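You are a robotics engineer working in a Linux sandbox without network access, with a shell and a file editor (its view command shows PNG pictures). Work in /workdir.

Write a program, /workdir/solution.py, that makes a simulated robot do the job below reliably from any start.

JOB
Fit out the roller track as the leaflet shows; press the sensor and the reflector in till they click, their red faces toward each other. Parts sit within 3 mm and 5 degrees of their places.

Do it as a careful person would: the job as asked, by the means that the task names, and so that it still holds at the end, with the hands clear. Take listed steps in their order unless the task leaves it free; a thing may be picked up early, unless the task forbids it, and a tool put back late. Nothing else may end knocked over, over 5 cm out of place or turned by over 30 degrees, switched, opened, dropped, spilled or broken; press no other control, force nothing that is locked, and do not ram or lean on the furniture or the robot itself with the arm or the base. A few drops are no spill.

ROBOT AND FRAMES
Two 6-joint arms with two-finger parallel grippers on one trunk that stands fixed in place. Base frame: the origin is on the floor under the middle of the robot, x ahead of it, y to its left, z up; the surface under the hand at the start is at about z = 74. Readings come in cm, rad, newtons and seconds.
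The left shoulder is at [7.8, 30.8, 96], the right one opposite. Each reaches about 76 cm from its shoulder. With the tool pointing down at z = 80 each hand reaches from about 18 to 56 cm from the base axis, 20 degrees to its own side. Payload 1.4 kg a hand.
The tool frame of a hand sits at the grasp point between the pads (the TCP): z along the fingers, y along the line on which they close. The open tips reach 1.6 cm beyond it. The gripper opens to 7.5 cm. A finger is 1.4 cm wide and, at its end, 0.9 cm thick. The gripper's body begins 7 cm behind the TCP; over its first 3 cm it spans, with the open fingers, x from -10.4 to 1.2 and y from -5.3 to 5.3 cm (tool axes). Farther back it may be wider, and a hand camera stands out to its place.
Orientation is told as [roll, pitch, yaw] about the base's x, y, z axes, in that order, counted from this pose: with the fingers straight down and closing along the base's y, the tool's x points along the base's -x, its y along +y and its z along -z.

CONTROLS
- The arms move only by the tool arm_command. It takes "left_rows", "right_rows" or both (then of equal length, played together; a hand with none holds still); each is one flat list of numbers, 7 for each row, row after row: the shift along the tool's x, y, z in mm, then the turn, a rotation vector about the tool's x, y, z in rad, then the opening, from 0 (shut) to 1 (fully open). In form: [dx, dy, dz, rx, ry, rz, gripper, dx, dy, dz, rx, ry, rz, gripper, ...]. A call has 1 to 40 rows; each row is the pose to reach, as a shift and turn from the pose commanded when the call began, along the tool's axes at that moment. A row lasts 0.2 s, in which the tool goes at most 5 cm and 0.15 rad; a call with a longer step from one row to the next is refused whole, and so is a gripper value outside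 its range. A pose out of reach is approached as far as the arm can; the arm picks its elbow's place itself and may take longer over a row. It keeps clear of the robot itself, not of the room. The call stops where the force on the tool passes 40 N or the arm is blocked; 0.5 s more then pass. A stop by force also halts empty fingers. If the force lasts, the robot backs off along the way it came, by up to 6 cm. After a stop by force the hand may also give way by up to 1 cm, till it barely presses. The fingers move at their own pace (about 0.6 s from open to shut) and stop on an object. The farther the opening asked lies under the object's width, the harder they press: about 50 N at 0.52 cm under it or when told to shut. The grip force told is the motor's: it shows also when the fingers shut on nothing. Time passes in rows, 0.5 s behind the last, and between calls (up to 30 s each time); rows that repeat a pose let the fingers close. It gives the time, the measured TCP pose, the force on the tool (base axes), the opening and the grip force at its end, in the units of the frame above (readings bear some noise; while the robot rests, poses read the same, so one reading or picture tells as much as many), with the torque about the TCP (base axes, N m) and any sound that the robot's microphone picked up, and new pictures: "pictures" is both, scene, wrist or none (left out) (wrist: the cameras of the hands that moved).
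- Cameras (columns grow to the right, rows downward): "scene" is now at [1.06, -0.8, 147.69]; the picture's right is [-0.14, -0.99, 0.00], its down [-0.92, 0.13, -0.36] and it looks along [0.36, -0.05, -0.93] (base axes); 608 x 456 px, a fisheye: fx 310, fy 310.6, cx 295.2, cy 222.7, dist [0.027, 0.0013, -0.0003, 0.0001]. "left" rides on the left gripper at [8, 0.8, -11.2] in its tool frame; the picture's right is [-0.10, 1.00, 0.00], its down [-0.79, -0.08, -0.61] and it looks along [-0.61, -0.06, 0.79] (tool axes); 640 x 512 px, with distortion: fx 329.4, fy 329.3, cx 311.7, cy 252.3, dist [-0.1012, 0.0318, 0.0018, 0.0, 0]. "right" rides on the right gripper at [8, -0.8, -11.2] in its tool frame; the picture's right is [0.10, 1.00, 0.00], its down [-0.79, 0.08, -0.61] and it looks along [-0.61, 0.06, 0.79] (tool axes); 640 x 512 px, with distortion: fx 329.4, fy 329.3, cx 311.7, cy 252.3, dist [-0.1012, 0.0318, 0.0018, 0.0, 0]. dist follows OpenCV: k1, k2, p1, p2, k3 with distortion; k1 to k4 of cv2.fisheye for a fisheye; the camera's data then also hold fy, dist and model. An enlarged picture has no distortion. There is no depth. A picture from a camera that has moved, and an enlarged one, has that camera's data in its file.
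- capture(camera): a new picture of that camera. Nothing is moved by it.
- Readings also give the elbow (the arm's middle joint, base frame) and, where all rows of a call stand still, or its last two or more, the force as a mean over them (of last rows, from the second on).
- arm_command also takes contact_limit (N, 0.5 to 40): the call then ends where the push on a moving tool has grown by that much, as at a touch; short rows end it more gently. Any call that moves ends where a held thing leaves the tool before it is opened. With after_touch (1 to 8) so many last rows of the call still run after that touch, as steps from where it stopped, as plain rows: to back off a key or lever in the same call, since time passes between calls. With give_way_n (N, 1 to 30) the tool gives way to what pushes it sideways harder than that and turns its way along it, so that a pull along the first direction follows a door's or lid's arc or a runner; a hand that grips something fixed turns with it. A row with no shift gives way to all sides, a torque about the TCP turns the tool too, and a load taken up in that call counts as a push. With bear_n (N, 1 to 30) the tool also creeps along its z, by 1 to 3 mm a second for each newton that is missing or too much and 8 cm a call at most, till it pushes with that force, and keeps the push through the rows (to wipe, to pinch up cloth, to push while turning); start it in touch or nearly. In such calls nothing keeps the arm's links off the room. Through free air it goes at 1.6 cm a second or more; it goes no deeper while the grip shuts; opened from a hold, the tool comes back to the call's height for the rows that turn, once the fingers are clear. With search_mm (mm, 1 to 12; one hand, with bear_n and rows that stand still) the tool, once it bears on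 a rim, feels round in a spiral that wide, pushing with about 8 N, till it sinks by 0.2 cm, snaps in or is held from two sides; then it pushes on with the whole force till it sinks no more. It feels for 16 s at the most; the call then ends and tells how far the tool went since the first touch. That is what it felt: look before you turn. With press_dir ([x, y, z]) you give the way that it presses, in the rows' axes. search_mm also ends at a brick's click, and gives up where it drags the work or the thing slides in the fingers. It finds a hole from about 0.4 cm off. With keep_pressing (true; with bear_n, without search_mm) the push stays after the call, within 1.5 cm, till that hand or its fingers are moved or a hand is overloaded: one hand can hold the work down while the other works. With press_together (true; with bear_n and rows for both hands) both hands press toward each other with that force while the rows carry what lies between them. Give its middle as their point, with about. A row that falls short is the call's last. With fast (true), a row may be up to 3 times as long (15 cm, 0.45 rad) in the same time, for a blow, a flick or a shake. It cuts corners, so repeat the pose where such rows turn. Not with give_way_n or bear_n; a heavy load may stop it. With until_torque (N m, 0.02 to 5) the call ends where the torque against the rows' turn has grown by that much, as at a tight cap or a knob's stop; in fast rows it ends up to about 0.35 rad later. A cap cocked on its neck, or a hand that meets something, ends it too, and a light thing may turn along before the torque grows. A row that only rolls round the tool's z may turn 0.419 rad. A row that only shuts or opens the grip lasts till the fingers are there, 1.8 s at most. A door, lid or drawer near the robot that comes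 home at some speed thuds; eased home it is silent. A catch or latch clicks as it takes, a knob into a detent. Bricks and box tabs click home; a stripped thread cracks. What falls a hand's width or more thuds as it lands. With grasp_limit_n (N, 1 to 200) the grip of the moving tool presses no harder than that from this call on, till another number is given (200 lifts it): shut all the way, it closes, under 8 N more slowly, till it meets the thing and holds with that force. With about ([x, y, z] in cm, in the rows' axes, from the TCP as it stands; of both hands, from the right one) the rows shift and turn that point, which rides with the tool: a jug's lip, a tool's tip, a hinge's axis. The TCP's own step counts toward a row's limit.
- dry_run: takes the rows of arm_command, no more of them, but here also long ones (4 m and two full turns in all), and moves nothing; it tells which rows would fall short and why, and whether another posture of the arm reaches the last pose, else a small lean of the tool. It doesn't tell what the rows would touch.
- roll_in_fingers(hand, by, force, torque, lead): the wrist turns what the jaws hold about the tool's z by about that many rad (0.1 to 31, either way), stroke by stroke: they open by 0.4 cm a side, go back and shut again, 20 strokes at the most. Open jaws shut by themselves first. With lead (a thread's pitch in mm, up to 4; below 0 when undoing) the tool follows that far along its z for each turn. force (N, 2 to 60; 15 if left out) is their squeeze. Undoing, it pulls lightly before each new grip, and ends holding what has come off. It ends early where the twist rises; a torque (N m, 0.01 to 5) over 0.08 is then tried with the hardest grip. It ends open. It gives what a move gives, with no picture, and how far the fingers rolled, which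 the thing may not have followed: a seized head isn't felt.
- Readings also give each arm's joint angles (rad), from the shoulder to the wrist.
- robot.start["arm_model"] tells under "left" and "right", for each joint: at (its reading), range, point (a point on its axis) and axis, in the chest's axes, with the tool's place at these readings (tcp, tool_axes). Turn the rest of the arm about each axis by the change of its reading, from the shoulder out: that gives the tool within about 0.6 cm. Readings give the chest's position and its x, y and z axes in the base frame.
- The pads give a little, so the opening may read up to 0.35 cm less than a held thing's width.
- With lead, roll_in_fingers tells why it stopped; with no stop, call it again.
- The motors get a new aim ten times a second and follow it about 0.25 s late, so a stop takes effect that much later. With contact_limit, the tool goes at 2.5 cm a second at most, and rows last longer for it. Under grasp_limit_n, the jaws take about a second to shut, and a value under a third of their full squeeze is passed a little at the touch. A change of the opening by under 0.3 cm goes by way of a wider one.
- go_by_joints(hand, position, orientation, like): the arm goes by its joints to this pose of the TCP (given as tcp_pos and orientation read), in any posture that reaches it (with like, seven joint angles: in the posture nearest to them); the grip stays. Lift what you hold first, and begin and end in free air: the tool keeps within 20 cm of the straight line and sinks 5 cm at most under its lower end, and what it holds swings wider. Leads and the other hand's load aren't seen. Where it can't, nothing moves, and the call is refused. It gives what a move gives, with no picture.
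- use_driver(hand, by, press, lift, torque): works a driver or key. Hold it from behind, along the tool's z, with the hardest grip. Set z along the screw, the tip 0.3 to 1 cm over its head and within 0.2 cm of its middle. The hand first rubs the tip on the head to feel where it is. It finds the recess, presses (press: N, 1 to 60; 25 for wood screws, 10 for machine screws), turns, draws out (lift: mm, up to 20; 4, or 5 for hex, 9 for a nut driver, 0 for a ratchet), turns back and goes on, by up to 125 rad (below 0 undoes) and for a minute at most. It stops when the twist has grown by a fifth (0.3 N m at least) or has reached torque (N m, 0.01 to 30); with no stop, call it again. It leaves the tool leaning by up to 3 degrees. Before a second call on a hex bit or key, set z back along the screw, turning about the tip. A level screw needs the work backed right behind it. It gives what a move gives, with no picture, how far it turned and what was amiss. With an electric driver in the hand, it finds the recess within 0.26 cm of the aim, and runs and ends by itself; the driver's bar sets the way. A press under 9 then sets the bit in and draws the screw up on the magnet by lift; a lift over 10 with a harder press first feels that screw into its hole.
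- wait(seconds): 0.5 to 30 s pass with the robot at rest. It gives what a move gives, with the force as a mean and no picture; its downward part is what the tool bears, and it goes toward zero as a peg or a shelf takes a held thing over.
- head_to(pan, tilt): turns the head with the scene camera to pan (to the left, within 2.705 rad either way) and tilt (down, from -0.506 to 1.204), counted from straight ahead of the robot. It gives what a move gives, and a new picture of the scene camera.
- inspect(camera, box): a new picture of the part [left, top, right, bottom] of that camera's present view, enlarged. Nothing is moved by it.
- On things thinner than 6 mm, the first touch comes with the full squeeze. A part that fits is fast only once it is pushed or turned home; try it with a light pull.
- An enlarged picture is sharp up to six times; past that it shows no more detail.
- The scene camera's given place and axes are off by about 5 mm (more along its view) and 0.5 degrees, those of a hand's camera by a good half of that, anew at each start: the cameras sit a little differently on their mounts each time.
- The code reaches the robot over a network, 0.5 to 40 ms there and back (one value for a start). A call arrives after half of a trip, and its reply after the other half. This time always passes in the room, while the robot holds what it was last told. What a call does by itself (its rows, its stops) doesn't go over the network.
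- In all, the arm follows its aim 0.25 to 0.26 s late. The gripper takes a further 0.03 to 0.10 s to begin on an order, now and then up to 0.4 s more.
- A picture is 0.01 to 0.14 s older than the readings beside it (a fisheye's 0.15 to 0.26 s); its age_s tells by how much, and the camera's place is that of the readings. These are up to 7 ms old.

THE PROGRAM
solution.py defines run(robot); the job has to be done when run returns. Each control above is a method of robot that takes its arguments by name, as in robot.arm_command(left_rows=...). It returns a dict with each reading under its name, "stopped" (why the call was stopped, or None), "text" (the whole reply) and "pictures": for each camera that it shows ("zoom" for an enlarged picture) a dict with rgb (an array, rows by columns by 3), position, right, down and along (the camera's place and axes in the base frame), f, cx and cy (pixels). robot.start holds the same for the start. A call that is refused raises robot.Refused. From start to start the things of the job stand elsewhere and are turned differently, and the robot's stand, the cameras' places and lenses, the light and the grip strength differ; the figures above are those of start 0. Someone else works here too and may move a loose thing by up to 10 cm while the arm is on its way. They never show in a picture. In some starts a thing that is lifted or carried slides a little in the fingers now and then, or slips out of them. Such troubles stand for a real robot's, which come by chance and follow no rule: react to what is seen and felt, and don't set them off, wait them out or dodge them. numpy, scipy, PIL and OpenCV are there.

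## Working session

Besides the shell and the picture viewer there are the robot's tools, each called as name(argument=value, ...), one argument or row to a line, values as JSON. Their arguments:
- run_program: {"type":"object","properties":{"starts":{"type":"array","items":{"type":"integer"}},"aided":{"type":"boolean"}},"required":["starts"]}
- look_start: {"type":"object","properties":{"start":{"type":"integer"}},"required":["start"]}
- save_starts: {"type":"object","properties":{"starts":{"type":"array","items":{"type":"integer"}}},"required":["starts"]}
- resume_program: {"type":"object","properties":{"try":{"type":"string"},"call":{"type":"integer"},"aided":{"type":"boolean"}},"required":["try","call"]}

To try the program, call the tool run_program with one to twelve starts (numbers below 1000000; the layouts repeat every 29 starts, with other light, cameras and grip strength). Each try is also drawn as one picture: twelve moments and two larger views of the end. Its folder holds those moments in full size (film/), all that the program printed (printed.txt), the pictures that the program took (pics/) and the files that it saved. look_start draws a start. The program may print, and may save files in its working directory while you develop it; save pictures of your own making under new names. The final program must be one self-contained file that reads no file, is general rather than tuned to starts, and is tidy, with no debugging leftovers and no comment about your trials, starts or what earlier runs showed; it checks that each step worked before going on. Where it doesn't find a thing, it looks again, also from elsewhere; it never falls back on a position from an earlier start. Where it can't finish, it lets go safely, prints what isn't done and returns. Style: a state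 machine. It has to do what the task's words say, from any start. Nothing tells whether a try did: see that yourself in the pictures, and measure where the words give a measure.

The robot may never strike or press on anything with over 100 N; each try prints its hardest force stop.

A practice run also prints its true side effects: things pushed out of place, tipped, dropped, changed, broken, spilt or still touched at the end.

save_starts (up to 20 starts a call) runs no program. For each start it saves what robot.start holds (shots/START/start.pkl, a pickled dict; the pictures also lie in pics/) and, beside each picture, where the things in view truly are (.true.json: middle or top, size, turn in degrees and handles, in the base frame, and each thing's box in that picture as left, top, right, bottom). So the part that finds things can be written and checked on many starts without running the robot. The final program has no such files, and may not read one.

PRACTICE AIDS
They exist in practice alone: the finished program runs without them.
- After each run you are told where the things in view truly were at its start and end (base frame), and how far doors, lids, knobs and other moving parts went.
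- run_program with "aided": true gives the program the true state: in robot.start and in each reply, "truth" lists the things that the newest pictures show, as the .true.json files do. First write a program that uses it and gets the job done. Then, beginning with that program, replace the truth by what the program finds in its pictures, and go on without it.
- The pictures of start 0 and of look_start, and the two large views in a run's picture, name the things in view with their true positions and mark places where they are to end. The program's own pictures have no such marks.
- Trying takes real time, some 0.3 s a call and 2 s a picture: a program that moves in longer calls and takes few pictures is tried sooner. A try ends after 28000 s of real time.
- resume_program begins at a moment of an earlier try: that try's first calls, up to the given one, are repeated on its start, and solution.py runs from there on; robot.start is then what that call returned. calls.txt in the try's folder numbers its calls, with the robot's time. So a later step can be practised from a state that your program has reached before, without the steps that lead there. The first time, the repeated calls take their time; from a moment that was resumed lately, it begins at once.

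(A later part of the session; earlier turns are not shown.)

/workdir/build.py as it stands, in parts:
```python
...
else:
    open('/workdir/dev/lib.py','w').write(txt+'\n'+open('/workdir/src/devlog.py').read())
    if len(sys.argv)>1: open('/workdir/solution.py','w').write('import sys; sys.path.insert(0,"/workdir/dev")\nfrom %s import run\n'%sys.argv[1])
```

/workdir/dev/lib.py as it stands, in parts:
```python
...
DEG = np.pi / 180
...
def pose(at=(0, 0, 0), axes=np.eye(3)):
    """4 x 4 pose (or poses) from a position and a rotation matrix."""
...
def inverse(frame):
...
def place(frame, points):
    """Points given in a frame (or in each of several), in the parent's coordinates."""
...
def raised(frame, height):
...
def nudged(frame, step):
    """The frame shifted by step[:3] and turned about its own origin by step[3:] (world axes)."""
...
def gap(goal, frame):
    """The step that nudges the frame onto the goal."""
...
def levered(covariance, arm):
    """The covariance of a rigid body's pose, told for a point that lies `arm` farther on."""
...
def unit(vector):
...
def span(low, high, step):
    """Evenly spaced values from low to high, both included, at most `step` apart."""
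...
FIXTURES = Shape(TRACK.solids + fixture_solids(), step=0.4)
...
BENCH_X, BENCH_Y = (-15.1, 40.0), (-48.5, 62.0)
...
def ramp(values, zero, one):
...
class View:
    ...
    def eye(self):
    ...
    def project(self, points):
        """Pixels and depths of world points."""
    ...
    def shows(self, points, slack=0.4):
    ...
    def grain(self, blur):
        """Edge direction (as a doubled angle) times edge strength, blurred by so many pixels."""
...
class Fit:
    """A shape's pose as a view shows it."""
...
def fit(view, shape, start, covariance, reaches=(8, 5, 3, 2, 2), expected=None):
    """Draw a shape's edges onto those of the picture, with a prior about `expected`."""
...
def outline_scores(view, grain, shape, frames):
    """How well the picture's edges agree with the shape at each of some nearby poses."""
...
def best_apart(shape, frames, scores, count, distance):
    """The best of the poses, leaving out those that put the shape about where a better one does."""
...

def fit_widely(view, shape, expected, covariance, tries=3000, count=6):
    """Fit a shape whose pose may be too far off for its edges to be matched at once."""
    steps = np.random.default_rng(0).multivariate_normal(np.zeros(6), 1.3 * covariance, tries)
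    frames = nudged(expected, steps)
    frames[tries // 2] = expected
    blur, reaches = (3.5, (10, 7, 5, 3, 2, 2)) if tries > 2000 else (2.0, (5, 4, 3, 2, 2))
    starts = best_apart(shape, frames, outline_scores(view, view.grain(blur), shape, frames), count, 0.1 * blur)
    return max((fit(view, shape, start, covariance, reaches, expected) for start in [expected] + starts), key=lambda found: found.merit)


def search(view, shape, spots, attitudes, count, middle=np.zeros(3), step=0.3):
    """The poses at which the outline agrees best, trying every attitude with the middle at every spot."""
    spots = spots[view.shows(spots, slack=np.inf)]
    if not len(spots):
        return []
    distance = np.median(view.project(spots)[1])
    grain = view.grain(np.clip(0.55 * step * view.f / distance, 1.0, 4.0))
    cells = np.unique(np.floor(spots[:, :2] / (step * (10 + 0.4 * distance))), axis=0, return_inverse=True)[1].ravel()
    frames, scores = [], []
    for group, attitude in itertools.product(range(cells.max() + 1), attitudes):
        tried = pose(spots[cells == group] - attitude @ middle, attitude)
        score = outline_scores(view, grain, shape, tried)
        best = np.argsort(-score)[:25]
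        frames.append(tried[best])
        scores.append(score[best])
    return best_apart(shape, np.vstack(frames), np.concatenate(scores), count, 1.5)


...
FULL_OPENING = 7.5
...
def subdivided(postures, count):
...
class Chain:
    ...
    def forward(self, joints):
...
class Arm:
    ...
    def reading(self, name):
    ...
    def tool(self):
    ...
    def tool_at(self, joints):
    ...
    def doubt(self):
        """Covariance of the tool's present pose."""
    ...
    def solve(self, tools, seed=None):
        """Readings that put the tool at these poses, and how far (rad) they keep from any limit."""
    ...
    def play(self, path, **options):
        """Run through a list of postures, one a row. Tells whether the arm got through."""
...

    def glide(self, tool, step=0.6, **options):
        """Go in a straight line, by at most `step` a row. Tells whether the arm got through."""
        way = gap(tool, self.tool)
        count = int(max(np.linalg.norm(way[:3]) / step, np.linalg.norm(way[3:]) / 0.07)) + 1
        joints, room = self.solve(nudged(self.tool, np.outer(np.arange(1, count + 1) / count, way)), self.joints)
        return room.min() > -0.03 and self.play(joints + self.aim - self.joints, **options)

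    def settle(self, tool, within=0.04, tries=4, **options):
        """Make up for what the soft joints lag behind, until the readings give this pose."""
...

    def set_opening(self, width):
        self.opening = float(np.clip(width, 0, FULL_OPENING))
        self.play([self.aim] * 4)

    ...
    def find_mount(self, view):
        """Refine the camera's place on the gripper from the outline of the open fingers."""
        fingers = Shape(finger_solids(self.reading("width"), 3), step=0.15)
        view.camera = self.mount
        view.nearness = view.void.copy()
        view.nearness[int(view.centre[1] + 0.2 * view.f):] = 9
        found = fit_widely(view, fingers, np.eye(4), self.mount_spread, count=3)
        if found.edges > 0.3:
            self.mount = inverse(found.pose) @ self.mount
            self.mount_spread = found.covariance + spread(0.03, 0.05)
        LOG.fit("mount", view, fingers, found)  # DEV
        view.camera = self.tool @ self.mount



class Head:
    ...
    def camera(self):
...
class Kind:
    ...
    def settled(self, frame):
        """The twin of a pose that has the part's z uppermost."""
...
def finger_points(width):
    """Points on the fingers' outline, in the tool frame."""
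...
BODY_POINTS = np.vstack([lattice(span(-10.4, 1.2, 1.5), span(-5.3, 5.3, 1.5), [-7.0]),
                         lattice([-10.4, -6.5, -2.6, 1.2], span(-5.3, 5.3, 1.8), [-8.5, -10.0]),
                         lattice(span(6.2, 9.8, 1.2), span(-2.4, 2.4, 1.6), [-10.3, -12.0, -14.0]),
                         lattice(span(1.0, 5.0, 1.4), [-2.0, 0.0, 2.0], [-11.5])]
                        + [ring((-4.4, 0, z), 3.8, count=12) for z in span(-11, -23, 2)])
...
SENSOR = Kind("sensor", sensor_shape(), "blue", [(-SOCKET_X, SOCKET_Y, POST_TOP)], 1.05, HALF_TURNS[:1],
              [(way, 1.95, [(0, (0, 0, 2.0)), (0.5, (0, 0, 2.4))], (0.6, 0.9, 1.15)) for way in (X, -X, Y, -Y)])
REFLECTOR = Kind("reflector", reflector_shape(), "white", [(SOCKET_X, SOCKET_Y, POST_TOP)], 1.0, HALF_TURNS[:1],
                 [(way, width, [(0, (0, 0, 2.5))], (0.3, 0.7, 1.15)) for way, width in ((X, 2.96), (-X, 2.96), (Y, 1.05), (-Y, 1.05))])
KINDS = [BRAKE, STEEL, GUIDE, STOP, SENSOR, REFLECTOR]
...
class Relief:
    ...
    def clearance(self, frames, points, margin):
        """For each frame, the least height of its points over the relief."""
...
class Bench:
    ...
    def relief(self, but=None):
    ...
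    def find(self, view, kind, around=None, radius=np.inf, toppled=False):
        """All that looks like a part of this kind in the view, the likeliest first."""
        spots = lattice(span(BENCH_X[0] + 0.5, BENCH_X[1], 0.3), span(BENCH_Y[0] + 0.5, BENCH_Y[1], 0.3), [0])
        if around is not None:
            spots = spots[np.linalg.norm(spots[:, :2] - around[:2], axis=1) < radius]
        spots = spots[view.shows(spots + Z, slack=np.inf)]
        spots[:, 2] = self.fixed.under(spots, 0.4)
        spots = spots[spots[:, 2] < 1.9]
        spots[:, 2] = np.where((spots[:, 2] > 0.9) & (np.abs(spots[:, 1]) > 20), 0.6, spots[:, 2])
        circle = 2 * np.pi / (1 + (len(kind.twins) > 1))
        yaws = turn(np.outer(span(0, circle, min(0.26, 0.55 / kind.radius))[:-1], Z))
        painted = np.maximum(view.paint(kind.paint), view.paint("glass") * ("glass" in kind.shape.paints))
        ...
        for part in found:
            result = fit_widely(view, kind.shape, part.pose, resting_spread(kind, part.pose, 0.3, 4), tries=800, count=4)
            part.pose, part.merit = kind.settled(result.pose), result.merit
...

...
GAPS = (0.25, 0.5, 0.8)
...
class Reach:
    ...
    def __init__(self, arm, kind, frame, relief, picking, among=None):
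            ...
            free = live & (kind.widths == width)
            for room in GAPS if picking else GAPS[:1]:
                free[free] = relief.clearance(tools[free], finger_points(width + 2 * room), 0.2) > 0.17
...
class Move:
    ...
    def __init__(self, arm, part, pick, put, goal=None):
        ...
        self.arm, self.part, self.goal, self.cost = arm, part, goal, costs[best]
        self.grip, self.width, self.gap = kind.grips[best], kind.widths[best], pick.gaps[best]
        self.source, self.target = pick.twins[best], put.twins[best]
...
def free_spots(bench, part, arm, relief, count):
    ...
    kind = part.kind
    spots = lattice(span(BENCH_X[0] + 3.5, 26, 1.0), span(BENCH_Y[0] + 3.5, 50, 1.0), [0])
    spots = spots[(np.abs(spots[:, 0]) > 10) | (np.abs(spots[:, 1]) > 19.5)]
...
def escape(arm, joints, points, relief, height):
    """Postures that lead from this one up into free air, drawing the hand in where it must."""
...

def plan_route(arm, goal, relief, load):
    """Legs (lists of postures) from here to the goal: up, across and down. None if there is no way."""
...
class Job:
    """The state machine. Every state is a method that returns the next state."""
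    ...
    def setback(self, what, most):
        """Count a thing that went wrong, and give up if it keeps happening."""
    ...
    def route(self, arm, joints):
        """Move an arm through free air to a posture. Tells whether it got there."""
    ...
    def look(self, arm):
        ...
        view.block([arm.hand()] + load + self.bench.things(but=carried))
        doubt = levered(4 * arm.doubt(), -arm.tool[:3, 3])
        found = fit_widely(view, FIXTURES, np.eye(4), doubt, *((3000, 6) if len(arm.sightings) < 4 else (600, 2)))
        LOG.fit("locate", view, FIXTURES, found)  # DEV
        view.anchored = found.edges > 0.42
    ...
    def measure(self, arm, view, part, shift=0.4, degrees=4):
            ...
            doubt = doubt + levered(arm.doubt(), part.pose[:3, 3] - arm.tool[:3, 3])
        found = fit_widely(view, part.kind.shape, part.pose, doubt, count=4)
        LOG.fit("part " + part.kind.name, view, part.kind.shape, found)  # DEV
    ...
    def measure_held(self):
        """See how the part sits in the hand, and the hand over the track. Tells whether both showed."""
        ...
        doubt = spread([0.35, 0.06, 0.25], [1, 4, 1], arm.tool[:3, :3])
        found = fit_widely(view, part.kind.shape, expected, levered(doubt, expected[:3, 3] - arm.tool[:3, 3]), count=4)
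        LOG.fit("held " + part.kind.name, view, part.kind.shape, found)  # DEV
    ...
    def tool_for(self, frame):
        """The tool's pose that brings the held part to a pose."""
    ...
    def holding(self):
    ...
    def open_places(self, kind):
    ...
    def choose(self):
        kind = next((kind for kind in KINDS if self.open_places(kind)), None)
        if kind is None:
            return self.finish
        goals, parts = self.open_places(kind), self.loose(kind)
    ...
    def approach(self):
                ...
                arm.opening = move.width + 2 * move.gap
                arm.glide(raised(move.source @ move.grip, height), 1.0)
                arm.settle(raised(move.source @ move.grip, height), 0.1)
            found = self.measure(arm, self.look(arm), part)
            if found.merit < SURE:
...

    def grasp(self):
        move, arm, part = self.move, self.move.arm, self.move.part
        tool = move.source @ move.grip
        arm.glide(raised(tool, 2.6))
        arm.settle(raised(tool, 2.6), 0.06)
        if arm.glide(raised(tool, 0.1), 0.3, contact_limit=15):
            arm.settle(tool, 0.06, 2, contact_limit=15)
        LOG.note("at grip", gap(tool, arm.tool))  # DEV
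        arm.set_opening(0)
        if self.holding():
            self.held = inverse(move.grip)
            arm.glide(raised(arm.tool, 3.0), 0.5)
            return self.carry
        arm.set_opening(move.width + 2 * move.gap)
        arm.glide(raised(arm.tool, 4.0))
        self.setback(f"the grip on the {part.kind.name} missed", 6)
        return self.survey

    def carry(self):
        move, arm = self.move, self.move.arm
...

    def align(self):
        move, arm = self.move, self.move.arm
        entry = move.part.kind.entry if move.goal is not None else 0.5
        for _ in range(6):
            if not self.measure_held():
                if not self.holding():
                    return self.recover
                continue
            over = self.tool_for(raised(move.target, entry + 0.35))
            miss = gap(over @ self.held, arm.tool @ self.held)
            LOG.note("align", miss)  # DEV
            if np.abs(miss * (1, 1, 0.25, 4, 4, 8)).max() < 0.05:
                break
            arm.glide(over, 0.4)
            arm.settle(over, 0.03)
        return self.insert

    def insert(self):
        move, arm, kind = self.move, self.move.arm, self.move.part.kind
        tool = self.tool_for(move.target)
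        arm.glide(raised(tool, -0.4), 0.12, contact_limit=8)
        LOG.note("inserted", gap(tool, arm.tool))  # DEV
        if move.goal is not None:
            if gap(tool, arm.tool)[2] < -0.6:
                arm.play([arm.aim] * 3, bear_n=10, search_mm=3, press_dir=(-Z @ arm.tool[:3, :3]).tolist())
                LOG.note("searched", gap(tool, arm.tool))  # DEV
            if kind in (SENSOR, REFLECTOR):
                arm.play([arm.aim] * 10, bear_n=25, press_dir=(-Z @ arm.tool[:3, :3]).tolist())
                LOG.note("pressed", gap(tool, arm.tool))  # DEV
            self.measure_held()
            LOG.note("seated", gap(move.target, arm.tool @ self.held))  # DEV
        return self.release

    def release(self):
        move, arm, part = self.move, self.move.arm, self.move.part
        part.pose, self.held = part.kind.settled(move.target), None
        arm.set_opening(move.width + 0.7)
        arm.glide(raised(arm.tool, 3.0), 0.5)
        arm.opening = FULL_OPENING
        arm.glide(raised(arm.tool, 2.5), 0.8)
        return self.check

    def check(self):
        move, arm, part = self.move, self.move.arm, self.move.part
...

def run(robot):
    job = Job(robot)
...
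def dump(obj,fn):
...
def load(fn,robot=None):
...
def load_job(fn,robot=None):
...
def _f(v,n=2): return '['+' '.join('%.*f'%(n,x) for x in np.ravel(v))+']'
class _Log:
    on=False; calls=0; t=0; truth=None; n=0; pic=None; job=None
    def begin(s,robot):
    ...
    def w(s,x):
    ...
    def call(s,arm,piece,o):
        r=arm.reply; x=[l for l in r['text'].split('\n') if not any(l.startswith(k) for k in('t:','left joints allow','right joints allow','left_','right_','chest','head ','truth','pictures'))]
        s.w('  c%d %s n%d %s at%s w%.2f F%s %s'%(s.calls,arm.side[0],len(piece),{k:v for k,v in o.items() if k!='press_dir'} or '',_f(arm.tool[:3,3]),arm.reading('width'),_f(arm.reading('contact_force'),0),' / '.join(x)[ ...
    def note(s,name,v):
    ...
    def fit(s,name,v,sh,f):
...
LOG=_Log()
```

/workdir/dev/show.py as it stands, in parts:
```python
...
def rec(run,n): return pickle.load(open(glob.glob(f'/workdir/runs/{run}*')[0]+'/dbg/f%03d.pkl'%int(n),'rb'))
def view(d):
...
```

```bash
cd /workdir/dev; cat > t.py <<'EOF'
from tk import *
D=pickle.load(open('/workdir/runs/016_start1/D.pkl','rb'))
job,_=load(sorted(glob.glob('/workdir/runs/014_start1/dbg/s*.pkl'))[3]); sc=np.array([10,10,10,1/DEG,1/DEG,1/DEG])
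for i in list(range(0,400,16))+list(range(200,218)):
    d=D[i]; ch=job.arms[d[0]=='right'].chain; print(i,d[:3],gap(ch.forward(d[3]),ch.forward(d[4]))*sc,(d[3]-d[4])/DEG,d[6])
EOF
python t.py
```

```text
0 ('left', 0, 0) [-0.53 -0.98 -1.63  0.21  0.3  -0.1 ] [ 0.18  0.44 -0.33  0.25  0.07  0.07] [0.3, 0.4, 1.2]
16 ('left', 2, 0) [ 1.89 -1.2   1.24 -0.22 -0.29  0.11] [-0.01  0.35 -0.97  0.26 -0.05  0.09] [2.5, -1.8, 1.4]
32 ('left', 4, 0) [ 0.96 -1.37 -2.26  0.15 -0.2  -0.38] [ 0.21  0.37 -0.15 -0.31  0.22 -0.17] [0.6, 0.2, 0.4]
48 ('left', 1, 0) [ 0.86 -0.51 -0.75 -0.15 -0.27 -0.05] [ 0.01 -0.15  0.39 -0.55 -0.01 -0.04] [7.5, -4.7, 1.3]
64 ('left', 3, 0) [ 1.52 -1.72  0.61 -0.15 -0.57  0.48] [ 0.12 -0.16  0.05 -0.47  0.11  0.6 ] [3.6, -0.4, 0.4]
80 ('left', 0, 0) [ 2.15 -1.49  1.22 -0.46 -0.34  0.46] [-0.09  0.15 -0.62 -0.04 -0.25  0.37] [7.9, -4.0, 2.5]
96 ('left', 2, 0) [ 0.81 -2.51  1.03 -0.41 -0.65  0.36] [ 0.19 -0.42  0.36 -0.71 -0.07  0.55] [3.5, -1.8, 1.0]
112 ('left', 4, 0) [ 0.91 -0.35 -2.74 -0.   -0.11 -0.16] [ 0.02  0.07  0.48 -0.66  0.05 -0.14] [2.0, -2.0, 1.6]
128 ('left', 1, 0) [ 0.32 -0.32  1.11 -0.14 -0.42 -0.71] [ 0.1  -0.36  0.32 -0.39  0.08 -0.61] [4.7, -3.0, 1.6]
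144 ('left', 3, 0) [ 1.47 -1.58  0.07 -0.16 -0.55  0.15] [ 0.11 -0.11  0.08 -0.53  0.13  0.26] [-6.1, 4.1, -1.3]
160 ('left', 0, 0) [ 1.31  0.02 -0.46 -0.02 -0.11 -0.11] [-0.06  0.27 -0.41  0.03  0.04 -0.17] [9.4, -4.9, 2.8]
176 ('left', 2, 0) [ 3.81 -2.93  3.85  0.44  0.73  0.12] [ 0.06  2.84 -5.7   3.71  0.    0.19] [6.2, -3.7, 1.5]
192 ('left', 4, 0) [ 3.84 -1.47  1.62  0.65  1.19  0.25] [-0.08  2.55 -4.39  3.2   0.01  0.16] [1.3, -2.3, 0.8]
208 ('right', 1, 0) [-0.32 -0.14  2.53  0.06 -0.3  -0.15] [ 0.03 -0.6   0.56 -0.23  0.11  0.16] [4.4, 2.1, 0.7]
224 ('right', 3, 0) [-1.39  1.32  2.21  0.02 -0.41  0.27] [ 0.27 -0.81  0.98 -0.55  0.17 -0.03] [4.4, 2.8, 1.7]
240 ('right', 0, 0) [ 0.15  1.38  3.35 -0.03 -0.39  0.17] [ 0.2   0.14 -1.04  0.56  0.21 -0.01] [4.8, 2.8, 1.5]
256 ('right', 2, 0) [ 0.14  1.86  2.52  0.18 -0.39  0.5 ] [ 0.19 -0.27 -0.07 -0.12 -0.07 -0.3 ] [4.9, 2.9, 1.3]
272 ('right', 4, 0) [-0.24  1.1   2.98  0.01 -0.4  -0.16] [ 0.19 -0.27 -0.16  0.11  0.26  0.3 ] [5.1, 2.7, 1.3]
288 ('right', 1, 0) [-0.06  1.4   2.5   0.28 -0.35  0.3 ] [ 0.12 -0.42  0.24 -0.27 -0.13 -0.16] [6.4, 2.9, 1.5]
304 ('right', 3, 0) [-0.22  1.56  2.67  0.15 -0.26  0.38] [ 0.17 -0.22 -0.19  0.09 -0.06 -0.2 ] [4.0, 2.2, 0.3]
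320 ('right', 0, 0) [ 0.89  1.58  3.2  -0.06 -0.41 -0.19] [ 0.2   0.36 -1.38  0.72  0.33  0.32] [4.6, 3.3, 3.0]
336 ('right', 2, 0) [ 0.24  0.53  1.23 -0.19 -0.32 -0.17] [ 0.15 -0.02 -0.24  0.11  0.38  0.24] [5.6, 2.2, 4.0]
352 ('right', 4, 0) [ 0.33  1.22  2.04  0.06 -0.41 -0.13] [ 0.16 -0.18 -0.14 -0.04  0.19  0.25] [4.0, 2.4, 1.4]
368 ('right', 1, 0) [ 0.04  1.52  1.35 -0.05 -0.39 -0.1 ] [ 0.24 -0.16 -0.02 -0.11  0.29  0.29] [-0.5, -0.9, 0.1]
384 ('right', 3, 0) [-0.12  2.01  1.85 -0.12 -0.33 -0.25] [ 0.31 -0.01 -0.39  0.22  0.38  0.49] [5.4, 2.6, 1.7]
200 ('right', 0, 0) [-0.07  0.83  1.98  0.1  -0.51 -0.03] [ 0.14 -0.76  0.99 -0.72  0.17  0.13] [8.6, 4.3, 2.4]
201 ('right', 0, 1) [-0.29  0.86  2.98  0.14 -0.64 -0.04] [ 0.16 -1.01  1.23 -0.84  0.2   0.16] [3.5, 1.6, 0.5]
202 ('right', 0, 2) [-0.22  1.09  2.48  0.25 -0.37 -0.02] [ 0.1  -0.53  0.44 -0.33 -0.04  0.14] [11.3, 4.7, 2.4]
203 ('right', 0, 3) [-1.24  1.41  2.68  0.16 -0.22 -0.01] [ 0.19 -0.52  0.35 -0.08  0.01  0.21] [4.4, 1.4, 1.2]
204 ('right', 0, 4) [-0.77  1.98  2.79  0.26 -0.22  0.03] [ 0.2  -0.31 -0.05  0.06 -0.09  0.2 ] [-1.3, -1.1, -1.5]
205 ('right', 0, 5) [-0.99  1.21  0.59  0.31 -0.07 -0.01] [ 0.09 -0.48  0.76 -0.46 -0.21  0.15] [-7.0, -5.2, -2.1]
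206 ('right', 0, 6) [-1.02  1.73  1.6   0.36 -0.08  0.04] [ 0.13 -0.38  0.35 -0.18 -0.26  0.16] [13.1, 5.6, 2.7]
207 ('right', 0, 7) [-1.5   2.7   1.8   0.08 -0.12  0.09] [ 0.35 -0.22 -0.    0.1   0.04  0.26] [12.9, 7.3, 2.7]
208 ('right', 1, 0) [-0.32 -0.14  2.53  0.06 -0.3  -0.15] [ 0.03 -0.6   0.56 -0.23  0.11  0.16] [4.4, 2.1, 0.7]
209 ('right', 1, 1) [ 0.42 -0.76  2.03  0.15 -0.39 -0.18] [-0.09 -0.7   0.87 -0.57  0.05  0.08] [11.5, 5.8, 2.4]
210 ('right', 1, 2) [ 0.65 -0.53  2.74  0.2  -0.6  -0.22] [-0.06 -0.93  1.14 -0.82  0.11  0.14] [3.8, 1.4, 0.9]
211 ('right', 1, 3) [ 0.43 -0.37  2.64  0.29 -0.7  -0.14] [-0.05 -1.25  1.77 -1.26  0.06  0.08] [2.1, 2.2, 0.7]
212 ('right', 1, 4) [ 0.64  0.17  2.24  0.08 -0.22 -0.06] [-0.   -0.02 -0.46  0.25  0.04  0.05] [6.0, 1.9, 1.6]
213 ('right', 1, 5) [ 0.23  0.39 -1.26 -0.21  0.21 -0.02] [ 0.06  0.63 -0.9   0.55  0.11  0.06] [0.6, 0.2, 0.3]
214 ('right', 1, 6) [ 0.45  0.01 -2.57 -0.17  0.16 -0.09] [ 0.01  0.47 -0.3   0.06  0.11  0.08] [-3.6, -3.1, -1.0]
215 ('right', 1, 7) [ 0.04 -0.18 -2.47 -0.17  0.18 -0.16] [ 0.01  0.3  -0.02 -0.03  0.11  0.14] [0.2, 1.2, 1.4]
216 ('right', 2, 0) [ 0.24 -0.08  3.07  0.13 -0.38 -0.12] [-0.01 -0.54  0.34 -0.18  0.06  0.1 ] [6.5, 2.9, 0.9]
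217 ('right', 2, 1) [ 0.6   0.29  1.08  0.21 -0.6  -0.19] [ 0.02 -1.04  1.77 -1.33  0.1   0.2 ] [8.9, 5.4, 1.7]
```

```bash
cd /workdir/dev; cat > t.py <<'EOF'
from tk import *
from show import rec,view
job,_=load([f for f in sorted(glob.glob('/workdir/runs/014_start1/dbg/s*.pkl')) if 'calibrate' in f][0]); a=job.arms[0]
def wide(view, shape, expected, covariance, tries, count, rounds):
    rng=np.random.default_rng(0); starts=[expected]
    for scale,blur in rounds:
        steps=rng.multivariate_normal(np.zeros(6), scale*covariance, (len(starts),tries//len(starts)))
        steps[:,0]=0
        frames=nudged(np.array(starts)[:,None],steps).reshape(-1,4,4); frames[len(frames)//2]=expected
        starts=best_apart(shape, frames, outline_scores(view, view.grain(blur), shape, frames), 24 if blur>4 else count, 0.1*blur)
    return [fit(view, shape, start, covariance, (8,5,3,2,2), expected) for start in starts]
for n in (5,7,9,12):
    v=view(rec('014',n)); tool=v.camera@inverse(a.mount); a.joints=a.solve(tool)[0]
    d=levered(a.doubt(),-tool[:3,3])
    for mult,tries,rounds in((1,3000,[(1.3,3.5)]),(1,3000,[(1.3,6),(.06,3)]),(1,6000,[(1.3,6),(.06,3)]),(1,3000,[(1.3,8),(.1,4.5),(.02,2.5)])):
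        t=time.time(); F=wide(v,FIXTURES,np.eye(4),d*mult,tries,4,rounds); print(n,rounds,['%.2f'%f.edges for f in F],'%.1fs'%(time.time()-t))
EOF
python t.py
```

```text
Traceback (most recent call last):
  File "/workdir/dev/t.py", line 16, in <module>
    t=time.time(); F=wide(v,FIXTURES,np.eye(4),d*mult,tries,4,rounds); print(n,rounds,['%.2f'%f.edges for f in F],'%.1fs'%(time.time()-t))
                     ~~~~^^^^^^^^^^^^^^^^^^^^^^^^^^^^^^^^^^^^^^^^^^^^
  File "/workdir/dev/t.py", line 9, in wide
    frames=nudged(np.array(starts)[:,None],steps).reshape(-1,4,4); frames[len(frames)//2]=expected
           ~~~~~~^^^^^^^^^^^^^^^^^^^^^^^^^^^^^^^^
  File "/workdir/dev/lib.py", line 60, in nudged
    return pose(frame[..., :3, 3] + step[..., :3], turn(step[..., 3:]) @ frame[..., :3, :3])
                                                   ~~~~^^^^^^^^^^^^^^^
  File "/workdir/dev/lib.py", line 26, in turn
    return Rotation.from_rotvec(vector).as_matrix()
           ~~~~~~~~~~~~~~~~~~~~^^^^^^^^
  File "scipy/spatial/transform/_rotation.pyx", line 1280, in scipy.spatial.transform._rotation.Rotation.from_rotvec
ValueError: Expected `rot_vec` to have shape (3,) or (N, 3), got (1, 3000, 3)
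```

```bash
cd /workdir/dev; sed -i 's/frames=nudged(np.array(starts)\[:,None\],steps).reshape(-1,4,4);/frames=np.vstack([nudged(s,st) for s,st in zip(starts,steps)]);/' t.py; python t.py
```

```text
5 [(1.3, 3.5)] ['0.73', '0.46', '0.33', '0.47'] 1.0s
5 [(1.3, 6), (0.06, 3)] ['0.73', '0.73', '0.73', '0.61'] 0.8s
5 [(1.3, 6), (0.06, 3)] ['0.73', '0.73', '0.51', '0.53'] 1.3s
5 [(1.3, 8), (0.1, 4.5), (0.02, 2.5)] ['0.73', '0.73', '0.73', '0.73'] 1.0s
7 [(1.3, 3.5)] ['0.30', '0.33', '0.36', '0.24'] 0.9s
7 [(1.3, 6), (0.06, 3)] ['0.71', '0.36', '0.71', '0.34'] 0.8s
7 [(1.3, 6), (0.06, 3)] ['0.71', '0.71', '0.72', '0.35'] 1.1s
7 [(1.3, 8), (0.1, 4.5), (0.02, 2.5)] ['0.71', '0.71', '0.71', '0.71'] 0.9s
9 [(1.3, 3.5)] ['0.45', '0.50', '0.47', '0.76'] 0.9s
9 [(1.3, 6), (0.06, 3)] ['0.77', '0.53', '0.77', '0.77'] 1.0s
9 [(1.3, 6), (0.06, 3)] ['0.77', '0.77', '0.77', '0.77'] 1.1s
9 [(1.3, 8), (0.1, 4.5), (0.02, 2.5)] ['0.77', '0.67', '0.77', '0.77'] 0.8s
12 [(1.3, 3.5)] ['0.59', '0.51', '0.52', '0.27'] 0.8s
12 [(1.3, 6), (0.06, 3)] ['0.64', '0.64', '0.64', '0.64'] 0.7s
12 [(1.3, 6), (0.06, 3)] ['0.64', '0.64', '0.64', '0.46'] 1.3s
12 [(1.3, 8), (0.1, 4.5), (0.02, 2.5)] ['0.64', '0.64', '0.64', '0.64'] 1.1s
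```

```bash
cd /workdir; python - <<'EOF'
p='/workdir/src/30_vision.py'; s=open(p).read()
a=s.index('def fit_widely('); b=s.index('def search(')
s=s[:a]+'''def fit_widely(view, shape, expected, covariance, tries=2400, count=3):
    """Fit a shape whose pose may be too far off for its edges to be matched at once.

    Random poses are scored on a blurred picture; the best are narrowed down on sharper ones.
    """
    steps = np.random.default_rng(0).multivariate_normal(np.zeros(6), 1.3 * covariance, tries)
    marks = shape.points[::len(shape.points) // 60 + 1]
    marks = marks[view.shows(place(expected, marks), slack=np.inf)]
    if not len(marks):
        return Fit(expected, covariance)
    moved = view.project(place(nudged(expected, steps[:60]), marks))[0] - view.project(place(expected, marks))[0]
    blur, starts = np.clip(np.median(np.linalg.norm(moved, axis=-1)) / 3.5, 2.0, 8.0), [expected]
    while blur > 1.6:
        frames = np.vstack([nudged(start, piece) for start, piece in zip(starts, np.array_split(steps, len(starts)))])
        frames[tries // 2] = expected
        scores = outline_scores(view, view.grain(blur), shape, frames)
        starts = best_apart(shape, frames, scores, 20 if 0.55 * blur > 1.6 else count, 0.1 * blur)
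        blur, steps = 0.55 * blur, 0.3 * steps
    return max((fit(view, shape, start, covariance, (6, 4, 3, 2, 2), expected) for start in [expected] + starts), key=lambda found: found.merit)


'''+s[b:]
open(p,'w').write(s)

p='/workdir/src/40_arm.py'; s=open(p).read()
a=s.index('    def glide('); b=s.index('    def set_opening')
s=s[:a]+'''    def aims(self, steps):
        """Postures that lie by these small steps (world axes) from the one commanded."""
        return self.solve(nudged(self.tool_at(self.aim), steps), self.aim)[0]

    def shift(self, step, pace=0.6):
        """Move the command along a straight line, by at most `pace` a row."""
        count = int(max(np.linalg.norm(step[:3]), 12 * np.linalg.norm(step[3:])) / pace) + 1
        return self.play(self.aims(np.outer(np.arange(1, count + 1) / count, step)))

    def glide(self, tool, pace=0.6):
        return self.shift(gap(tool, self.tool), pace)

    def lag(self):
        """The step from where the tool is to where it is told to be."""
        return gap(self.tool_at(self.aim), self.tool)

    def lower(self, tool, stride=0.25):
        """Go down to a pose by short steps, each of which also mends the sideways error.

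        The joints stick and slip, so this is more exact than corrections at rest.
        Tells whether the tool got there or is held up.
        """
        while (miss := gap(tool, self.tool))[2] < -0.12:
            step = 0.6 * miss
            step[2] = max(miss[2], -stride)
            if self.lag()[2] < -0.75 or not self.shift(step, stride / 5):
                return False
        return True

    def wiggle(self, radius, push, turns=4):
        """Circle round in a widening spiral and back to the middle, with the command `push` lower."""
        share = np.arange(1, 7 * turns + 5) / (7 * turns)
        angles, radii = 2 * np.pi * turns * share, radius * np.interp(share, [0, 1, share[-1]], [0.2, 1, 0])
        sink = -push * np.minimum(1, 4 * share)
        return self.play(self.aims(np.c_[radii * np.cos(angles), radii * np.sin(angles), sink, np.zeros((len(share), 3))]))

'''+s[b:]
s=s.replace("found = fit_widely(view, fingers, np.eye(4), self.mount_spread, count=3)","found = fit_widely(view, fingers, np.eye(4), self.mount_spread)")
open(p,'w').write(s)

p='/workdir/src/50_bench.py'; s=open(p).read()
s=s.replace("tries=800, count=4)","tries=800)")
open(p,'w').write(s)

p='/workdir/src/60_plan.py'; s=open(p).read()
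s=s.replace("span(BENCH_X[0] + 3.5, 26, 1.0), span(BENCH_Y[0] + 3.5, 50, 1.0)","span(BENCH_X[0] + 7, 26, 1.0), span(BENCH_Y[0] + 7, 50, 1.0)")
a=s.index('def plan_route(')
s=s[:a]+'''def crossings(arm, start, end):
    """Ways from one posture to another: direct, bowed toward the shoulder, and with the arm folded."""
    direct = np.linspace(start, end, 7)
    tools = arm.tool_at(direct)
    inward = unit((arm.shoulder - tools[:, :3, 3]) * (1, 1, 0)) * np.array([0, 0.8, 1, 1, 1, 0.8, 0])[:, None]
    yield list(direct)
    for pull in (3, 6, 10, 14, 19):
        postures, room = arm.solve(pose(pull * inward) @ tools, direct)
        if room[1:-1].min() > 0.02:
            yield list(postures)
    for folded in (0.5, 1):
        middle = direct[3].copy()
        middle[1:5] += folded * (arm.PARKED - middle)[1:5]
        yield [start, middle, end]


def plan_route(arm, goal, relief, load):
    """Legs (lists of postures) from here to the goal: up, across and down. None if there is no way.

    A load is kept low and over the bench.
    """
    points = np.vstack([finger_points(round(max(arm.opening, arm.reading("width")), 1))[::2], BODY_POINTS, load])
    routes = []
    for height in (2.5, 4.5, 7.0, 11.0):
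        up, down = escape(arm, arm.aim, points, relief, height), escape(arm, goal, points, relief, height)
        for across in crossings(arm, up[-1], down[-1]):
            tools = arm.tool_at(subdivided(across, 42 // (len(across) - 1)))
            if relief.clearance(tools, points, 2.0).min() > 1.8:
                cost = tools[:, 2, 3].mean() + len(load[:1]) * 10 * ramp(tools[:, 0, 3], BENCH_X[0] + 8, BENCH_X[0]).max()
                routes.append((cost, [leg for leg in (up, across, down[::-1]) if len(leg) > 1]))
                break
    return min(routes, key=lambda route: route[0])[1] if routes else None

'''
open(p,'w').write(s)

p='/workdir/src/70_job.py'; s=open(p).read()
s=s.replace('''        doubt = levered(4 * arm.doubt(), -arm.tool[:3, 3])
        found = fit_widely(view, FIXTURES, np.eye(4), doubt, *((3000, 6) if len(arm.sightings) < 4 else (600, 2)))
''','''        doubt = levered(1.5 * arm.doubt(), -arm.tool[:3, 3])
        found = fit_widely(view, FIXTURES, np.eye(4), doubt, *((4000, 5) if len(arm.sightings) < 4 else (600, 2)))
''')
s=s.replace("part.pose, doubt, count=4)","part.pose, doubt)").replace("arm.tool[:3, 3]), count=4)","arm.tool[:3, 3]))")
s=s.replace('''        kind = next((kind for kind in KINDS if self.open_places(kind)), None)
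''','''        kind = next((kind for kind in KINDS if self.open_places(kind)), None)
        kind = next((kind for kind in KINDS if self.open_places(kind) and kind not in LOG.skip), None)  # DEV
''')
s=s.replace('''                arm.glide(raised(move.source @ move.grip, height), 1.0)
                arm.settle(raised(move.source @ move.grip, height), 0.1)
''','''                arm.glide(raised(move.source @ move.grip, height), 0.8)
''')
a=s.index('    def grasp(self):'); b=s.index('    def carry(self):')
s=s[:a]+'''    def grasp(self):
        move, arm, part = self.move, self.move.arm, self.move.part
        tool = move.source @ move.grip
        arrived = arm.lower(raised(tool, 0.9), 0.7) and arm.lower(tool, 0.3)
        LOG.note("at grip", gap(tool, arm.tool))  # DEV
        if arrived or gap(tool, arm.tool)[2] > -0.3:
            arm.set_opening(0)
            if self.holding():
                self.held = inverse(arm.tool) @ move.source
                arm.glide(raised(arm.tool, 3.0), 0.4)
                return self.carry
            arm.set_opening(move.width + 2 * move.gap)
        arm.shift(np.r_[4.5 * Z, 0, 0, 0])
        self.setback(f"the grip on the {part.kind.name} missed", 6)
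        return self.survey

'''+s[b:]
a=s.index('    def align(self):'); b=s.index('    def check(self):')
s=s[:a]+'''    def align(self):
        move, arm = self.move, self.move.arm
        entry = move.part.kind.entry if move.goal is not None else 0.0
        for height, stride in ((0.9, 0.45), (0.1, 0.2)):
            if not self.measure_held() and not self.holding():
                return self.recover
            over = self.tool_for(raised(move.target, entry + height))
            LOG.note("align", gap(over, arm.tool))  # DEV
            arm.lower(over, stride)
        LOG.note("at entry", gap(over, arm.tool))  # DEV
        return self.insert

    def insert(self):
        move, arm, kind = self.move, self.move.arm, self.move.part.kind
        tool = self.tool_for(move.target)
        arm.lower(tool, 0.3)
        LOG.note("inserted", gap(tool, arm.tool))  # DEV
        if move.goal is not None:
            for radius in (0.15, 0.3):
                if gap(tool, arm.tool)[2] < -0.75 * kind.entry:
                    arm.wiggle(radius, 0.2)
                    LOG.note("wiggled", gap(tool, arm.tool))  # DEV
            self.measure_held()
            LOG.note("seen", gap(move.target, arm.tool @ self.held))  # DEV
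            if kind in (SENSOR, REFLECTOR):
                for _ in range(5):
                    arm.shift(np.r_[-0.8 * Z, 0, 0, 0], 0.2)
                    LOG.note("pressed", gap(tool, arm.tool))  # DEV
                    if "click" in arm.reply["text"]:
                        break
            else:
                arm.lower(raised(tool, -0.3), 0.3)
            self.measure_held()
            LOG.note("seated", gap(move.target, arm.tool @ self.held))  # DEV
        return self.release

    def release(self):
        move, arm, part = self.move, self.move.arm, self.move.part
        part.pose, self.held = part.kind.settled(move.target), None
        arm.shift(-0.8 * arm.lag(), 0.3)
        arm.set_opening(move.width + 2 * move.release_gap)
        arm.glide(raised(arm.tool, 3.0), 0.4)
        arm.opening = FULL_OPENING
        arm.glide(raised(arm.tool, 2.5), 0.8)
        return self.check

'''+s[b:]
open(p,'w').write(s)

p='/workdir/src/60_plan.py'; s=open(p).read()
s=s.replace("for room in GAPS if picking else GAPS[:1]:","for room in GAPS:")
s=s.replace("self.grip, self.width, self.gap = kind.grips[best], kind.widths[best], pick.gaps[best]","self.grip, self.width, self.gap, self.release_gap = kind.grips[best], kind.widths[best], pick.gaps[best], put.gaps[best]")
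open(p,'w').write(s)

p='/workdir/src/devlog.py'; s=open(p).read()
s=s.replace("on=False; calls=0;","skip=(); on=False; calls=0;")
s=s.replace("""        s.w('  c%d %s n%d %s at%s w%.2f F%s %s'%(s.calls,arm.side[0],len(piece),{k:v for k,v in o.items() if k!='press_dir'} or '',_f(arm.tool[:3,3]),arm.reading('width'),_f(arm.reading('contact_force'),0),' / '.join(x)[:300]))""",
"""        s.w('  c%d %s n%d %s at%s lag%s w%.2f F%s %s'%(s.calls,arm.side[0],len(piece),{k:v for k,v in o.items() if k!='press_dir'} or '',_f(arm.tool[:3,3]),_f(gap(arm.tool_at(piece[-1]),arm.tool)[:3]),arm.reading('width'),_f(arm.reading('contact_force'),0),' / '.join(x)[:300]))
        if s.on: _pk.dump((s.calls,arm.side,piece[-1],arm.joints,arm.reading('contact_force'),arm.reading('wrist_torque')),open('dbg/calls.pkl','ab'))""")
open(p,'w').write(s)
EOF
cat > dev/go.py <<'EOF'
import lib,traceback,json,os,glob
def run(robot):
    cfg=json.load(open('/workdir/dev/cfg.json')); L=lib.LOG; L.skip=[lib.KINDS[i] for i in cfg.get('skip',[])]
    robot=L.begin(robot)
    try:
        if cfg.get('resume'):
            fn=glob.glob('/workdir/runs/%s*/dbg/s%04d_%s*.pkl'%tuple(cfg['resume']))[0]; job,name=lib.load_job(fn,robot); L.calls=cfg['resume'][1]
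            class J(lib.Job):
                def __new__(c,r): job.find_track=None; return job
            first=getattr(job,name); orig=lib.Job; lib.Job=lambda r:_Start(job,first)
        lib.run(robot)
    except Exception: L.w(traceback.format_exc()); print(traceback.format_exc()[-600:])
EOF
cat > dev/go.py <<'EOF'
import lib,traceback,json,os,glob
def run(robot):
    cfg=json.load(open('/workdir/dev/cfg.json')); L=lib.LOG; L.skip=[lib.KINDS[i] for i in cfg.get('skip',[])]
    robot=L.begin(robot)
    try:
        if cfg.get('resume'):
            fn=glob.glob('/workdir/runs/%s*/dbg/s%04d_%s*.pkl'%tuple(cfg['resume']))[0]; job,name=lib.load_job(fn,robot); L.calls=cfg['resume'][1]
            job.work(getattr(job,name))
        else: lib.run(robot)
    except Exception: L.w(traceback.format_exc()); print(traceback.format_exc()[-600:])
EOF
python - <<'EOF'
p='/workdir/src/70_job.py'; s=open(p).read()
a=s.index('def run(robot):')
s=s[:a].rstrip()+'''

    def work(self, state):
        try:
            while state:
                LOG.state(self, state)  # DEV
                state = state()
        except GiveUp as reason:
            print(f"Gave up: {reason}.")


def run(robot):
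    job = Job(robot)
    job.work(job.find_track)
'''
open(p,'w').write(s)
EOF
echo '{"skip":[0,1]}' > dev/cfg.json; python build.py go
```

```text
(no output)
```

run_program(
  starts=[4],
)

```text
start 4: the program ran to its end; ended at 450 s after 238 calls; force stops 0; side effects: none; picture: runs/017_start4/film.png
truly, at the start (base frame, cm): steel roller middle [35.5, 24.8, 75.7], turned -90.0 degrees; steel roller middle [39.3, 43.2, 75.1], turned 92.0 degrees; brake roller middle [63.0, 33.3, 75.1], turned -155.0 degrees; steel roller middle [33.7, 16.4, 75.9], turned -77.0 degrees; steel roller middle [57.5, 42.5, 75.1], turned -99.0 degrees; brake roller middle [46.6, 21.5, 75.6], turned 0.0 degrees; steel roller middle [33.4, 47.3, 75.1], turned -88.0 degrees; side guide middle [42.9, -27.9, 74.9], turned 2.0 degrees; side guide middle [41.4, -32.5, 74.9], turned 1.0 degrees; end stop middle [49.7, -39.8, 77.6], turned -90.0 degrees; light sensor middle [60.8, -42.6, 76.1], turned 161.0 degrees; reflector middle [50.9, -14.0, 76.4], turned -99.0 degrees; blanking block middle [23.5, -65.0, 75.7], turned -90.0 degrees; solenoid valve middle [33.5, -69.0, 76.3], turned -90.0 degrees; solenoid valve middle [23.5, -73.0, 76.3], turned -90.0 degrees; leaflet middle [63.6, -2.5, 87.3], turned -90.0 degrees
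truly, at the end (base frame, cm): steel roller middle [35.5, 24.8, 75.7], turned -90.0 degrees; steel roller middle [39.3, 43.2, 75.1], turned 92.0 degrees; brake roller middle [63.0, 33.3, 75.1], turned -155.0 degrees; steel roller middle [33.7, 16.4, 75.9], turned -77.0 degrees; steel roller middle [57.5, 42.5, 75.1], turned -99.0 degrees; brake roller middle [46.6, 21.5, 75.6], turned 0.0 degrees; steel roller middle [33.4, 47.3, 75.1], turned -88.0 degrees; side guide middle [34.5, 0.1, 80.4], turned 90.0 degrees; side guide middle [44.9, 0.0, 80.4], turned 90.0 degrees; end stop middle [39.6, -15.6, 79.8], turned -90.0 degrees; light sensor middle [32.0, -12.0, 81.5], turned -90.0 degrees; reflector middle [47.0, -12.0, 81.8], turned -90.0 degrees; solenoid valve middle [13.5, -65.0, 76.3], turned -90.0 degrees; solenoid valve middle [13.5, -73.0, 76.3], turned -90.0 degrees; blanking block middle [23.5, -65.0, 75.7], turned -90.0 degrees; solenoid valve middle [23.5, -73.0, 76.3], turned -90.0 degrees
Done.
```

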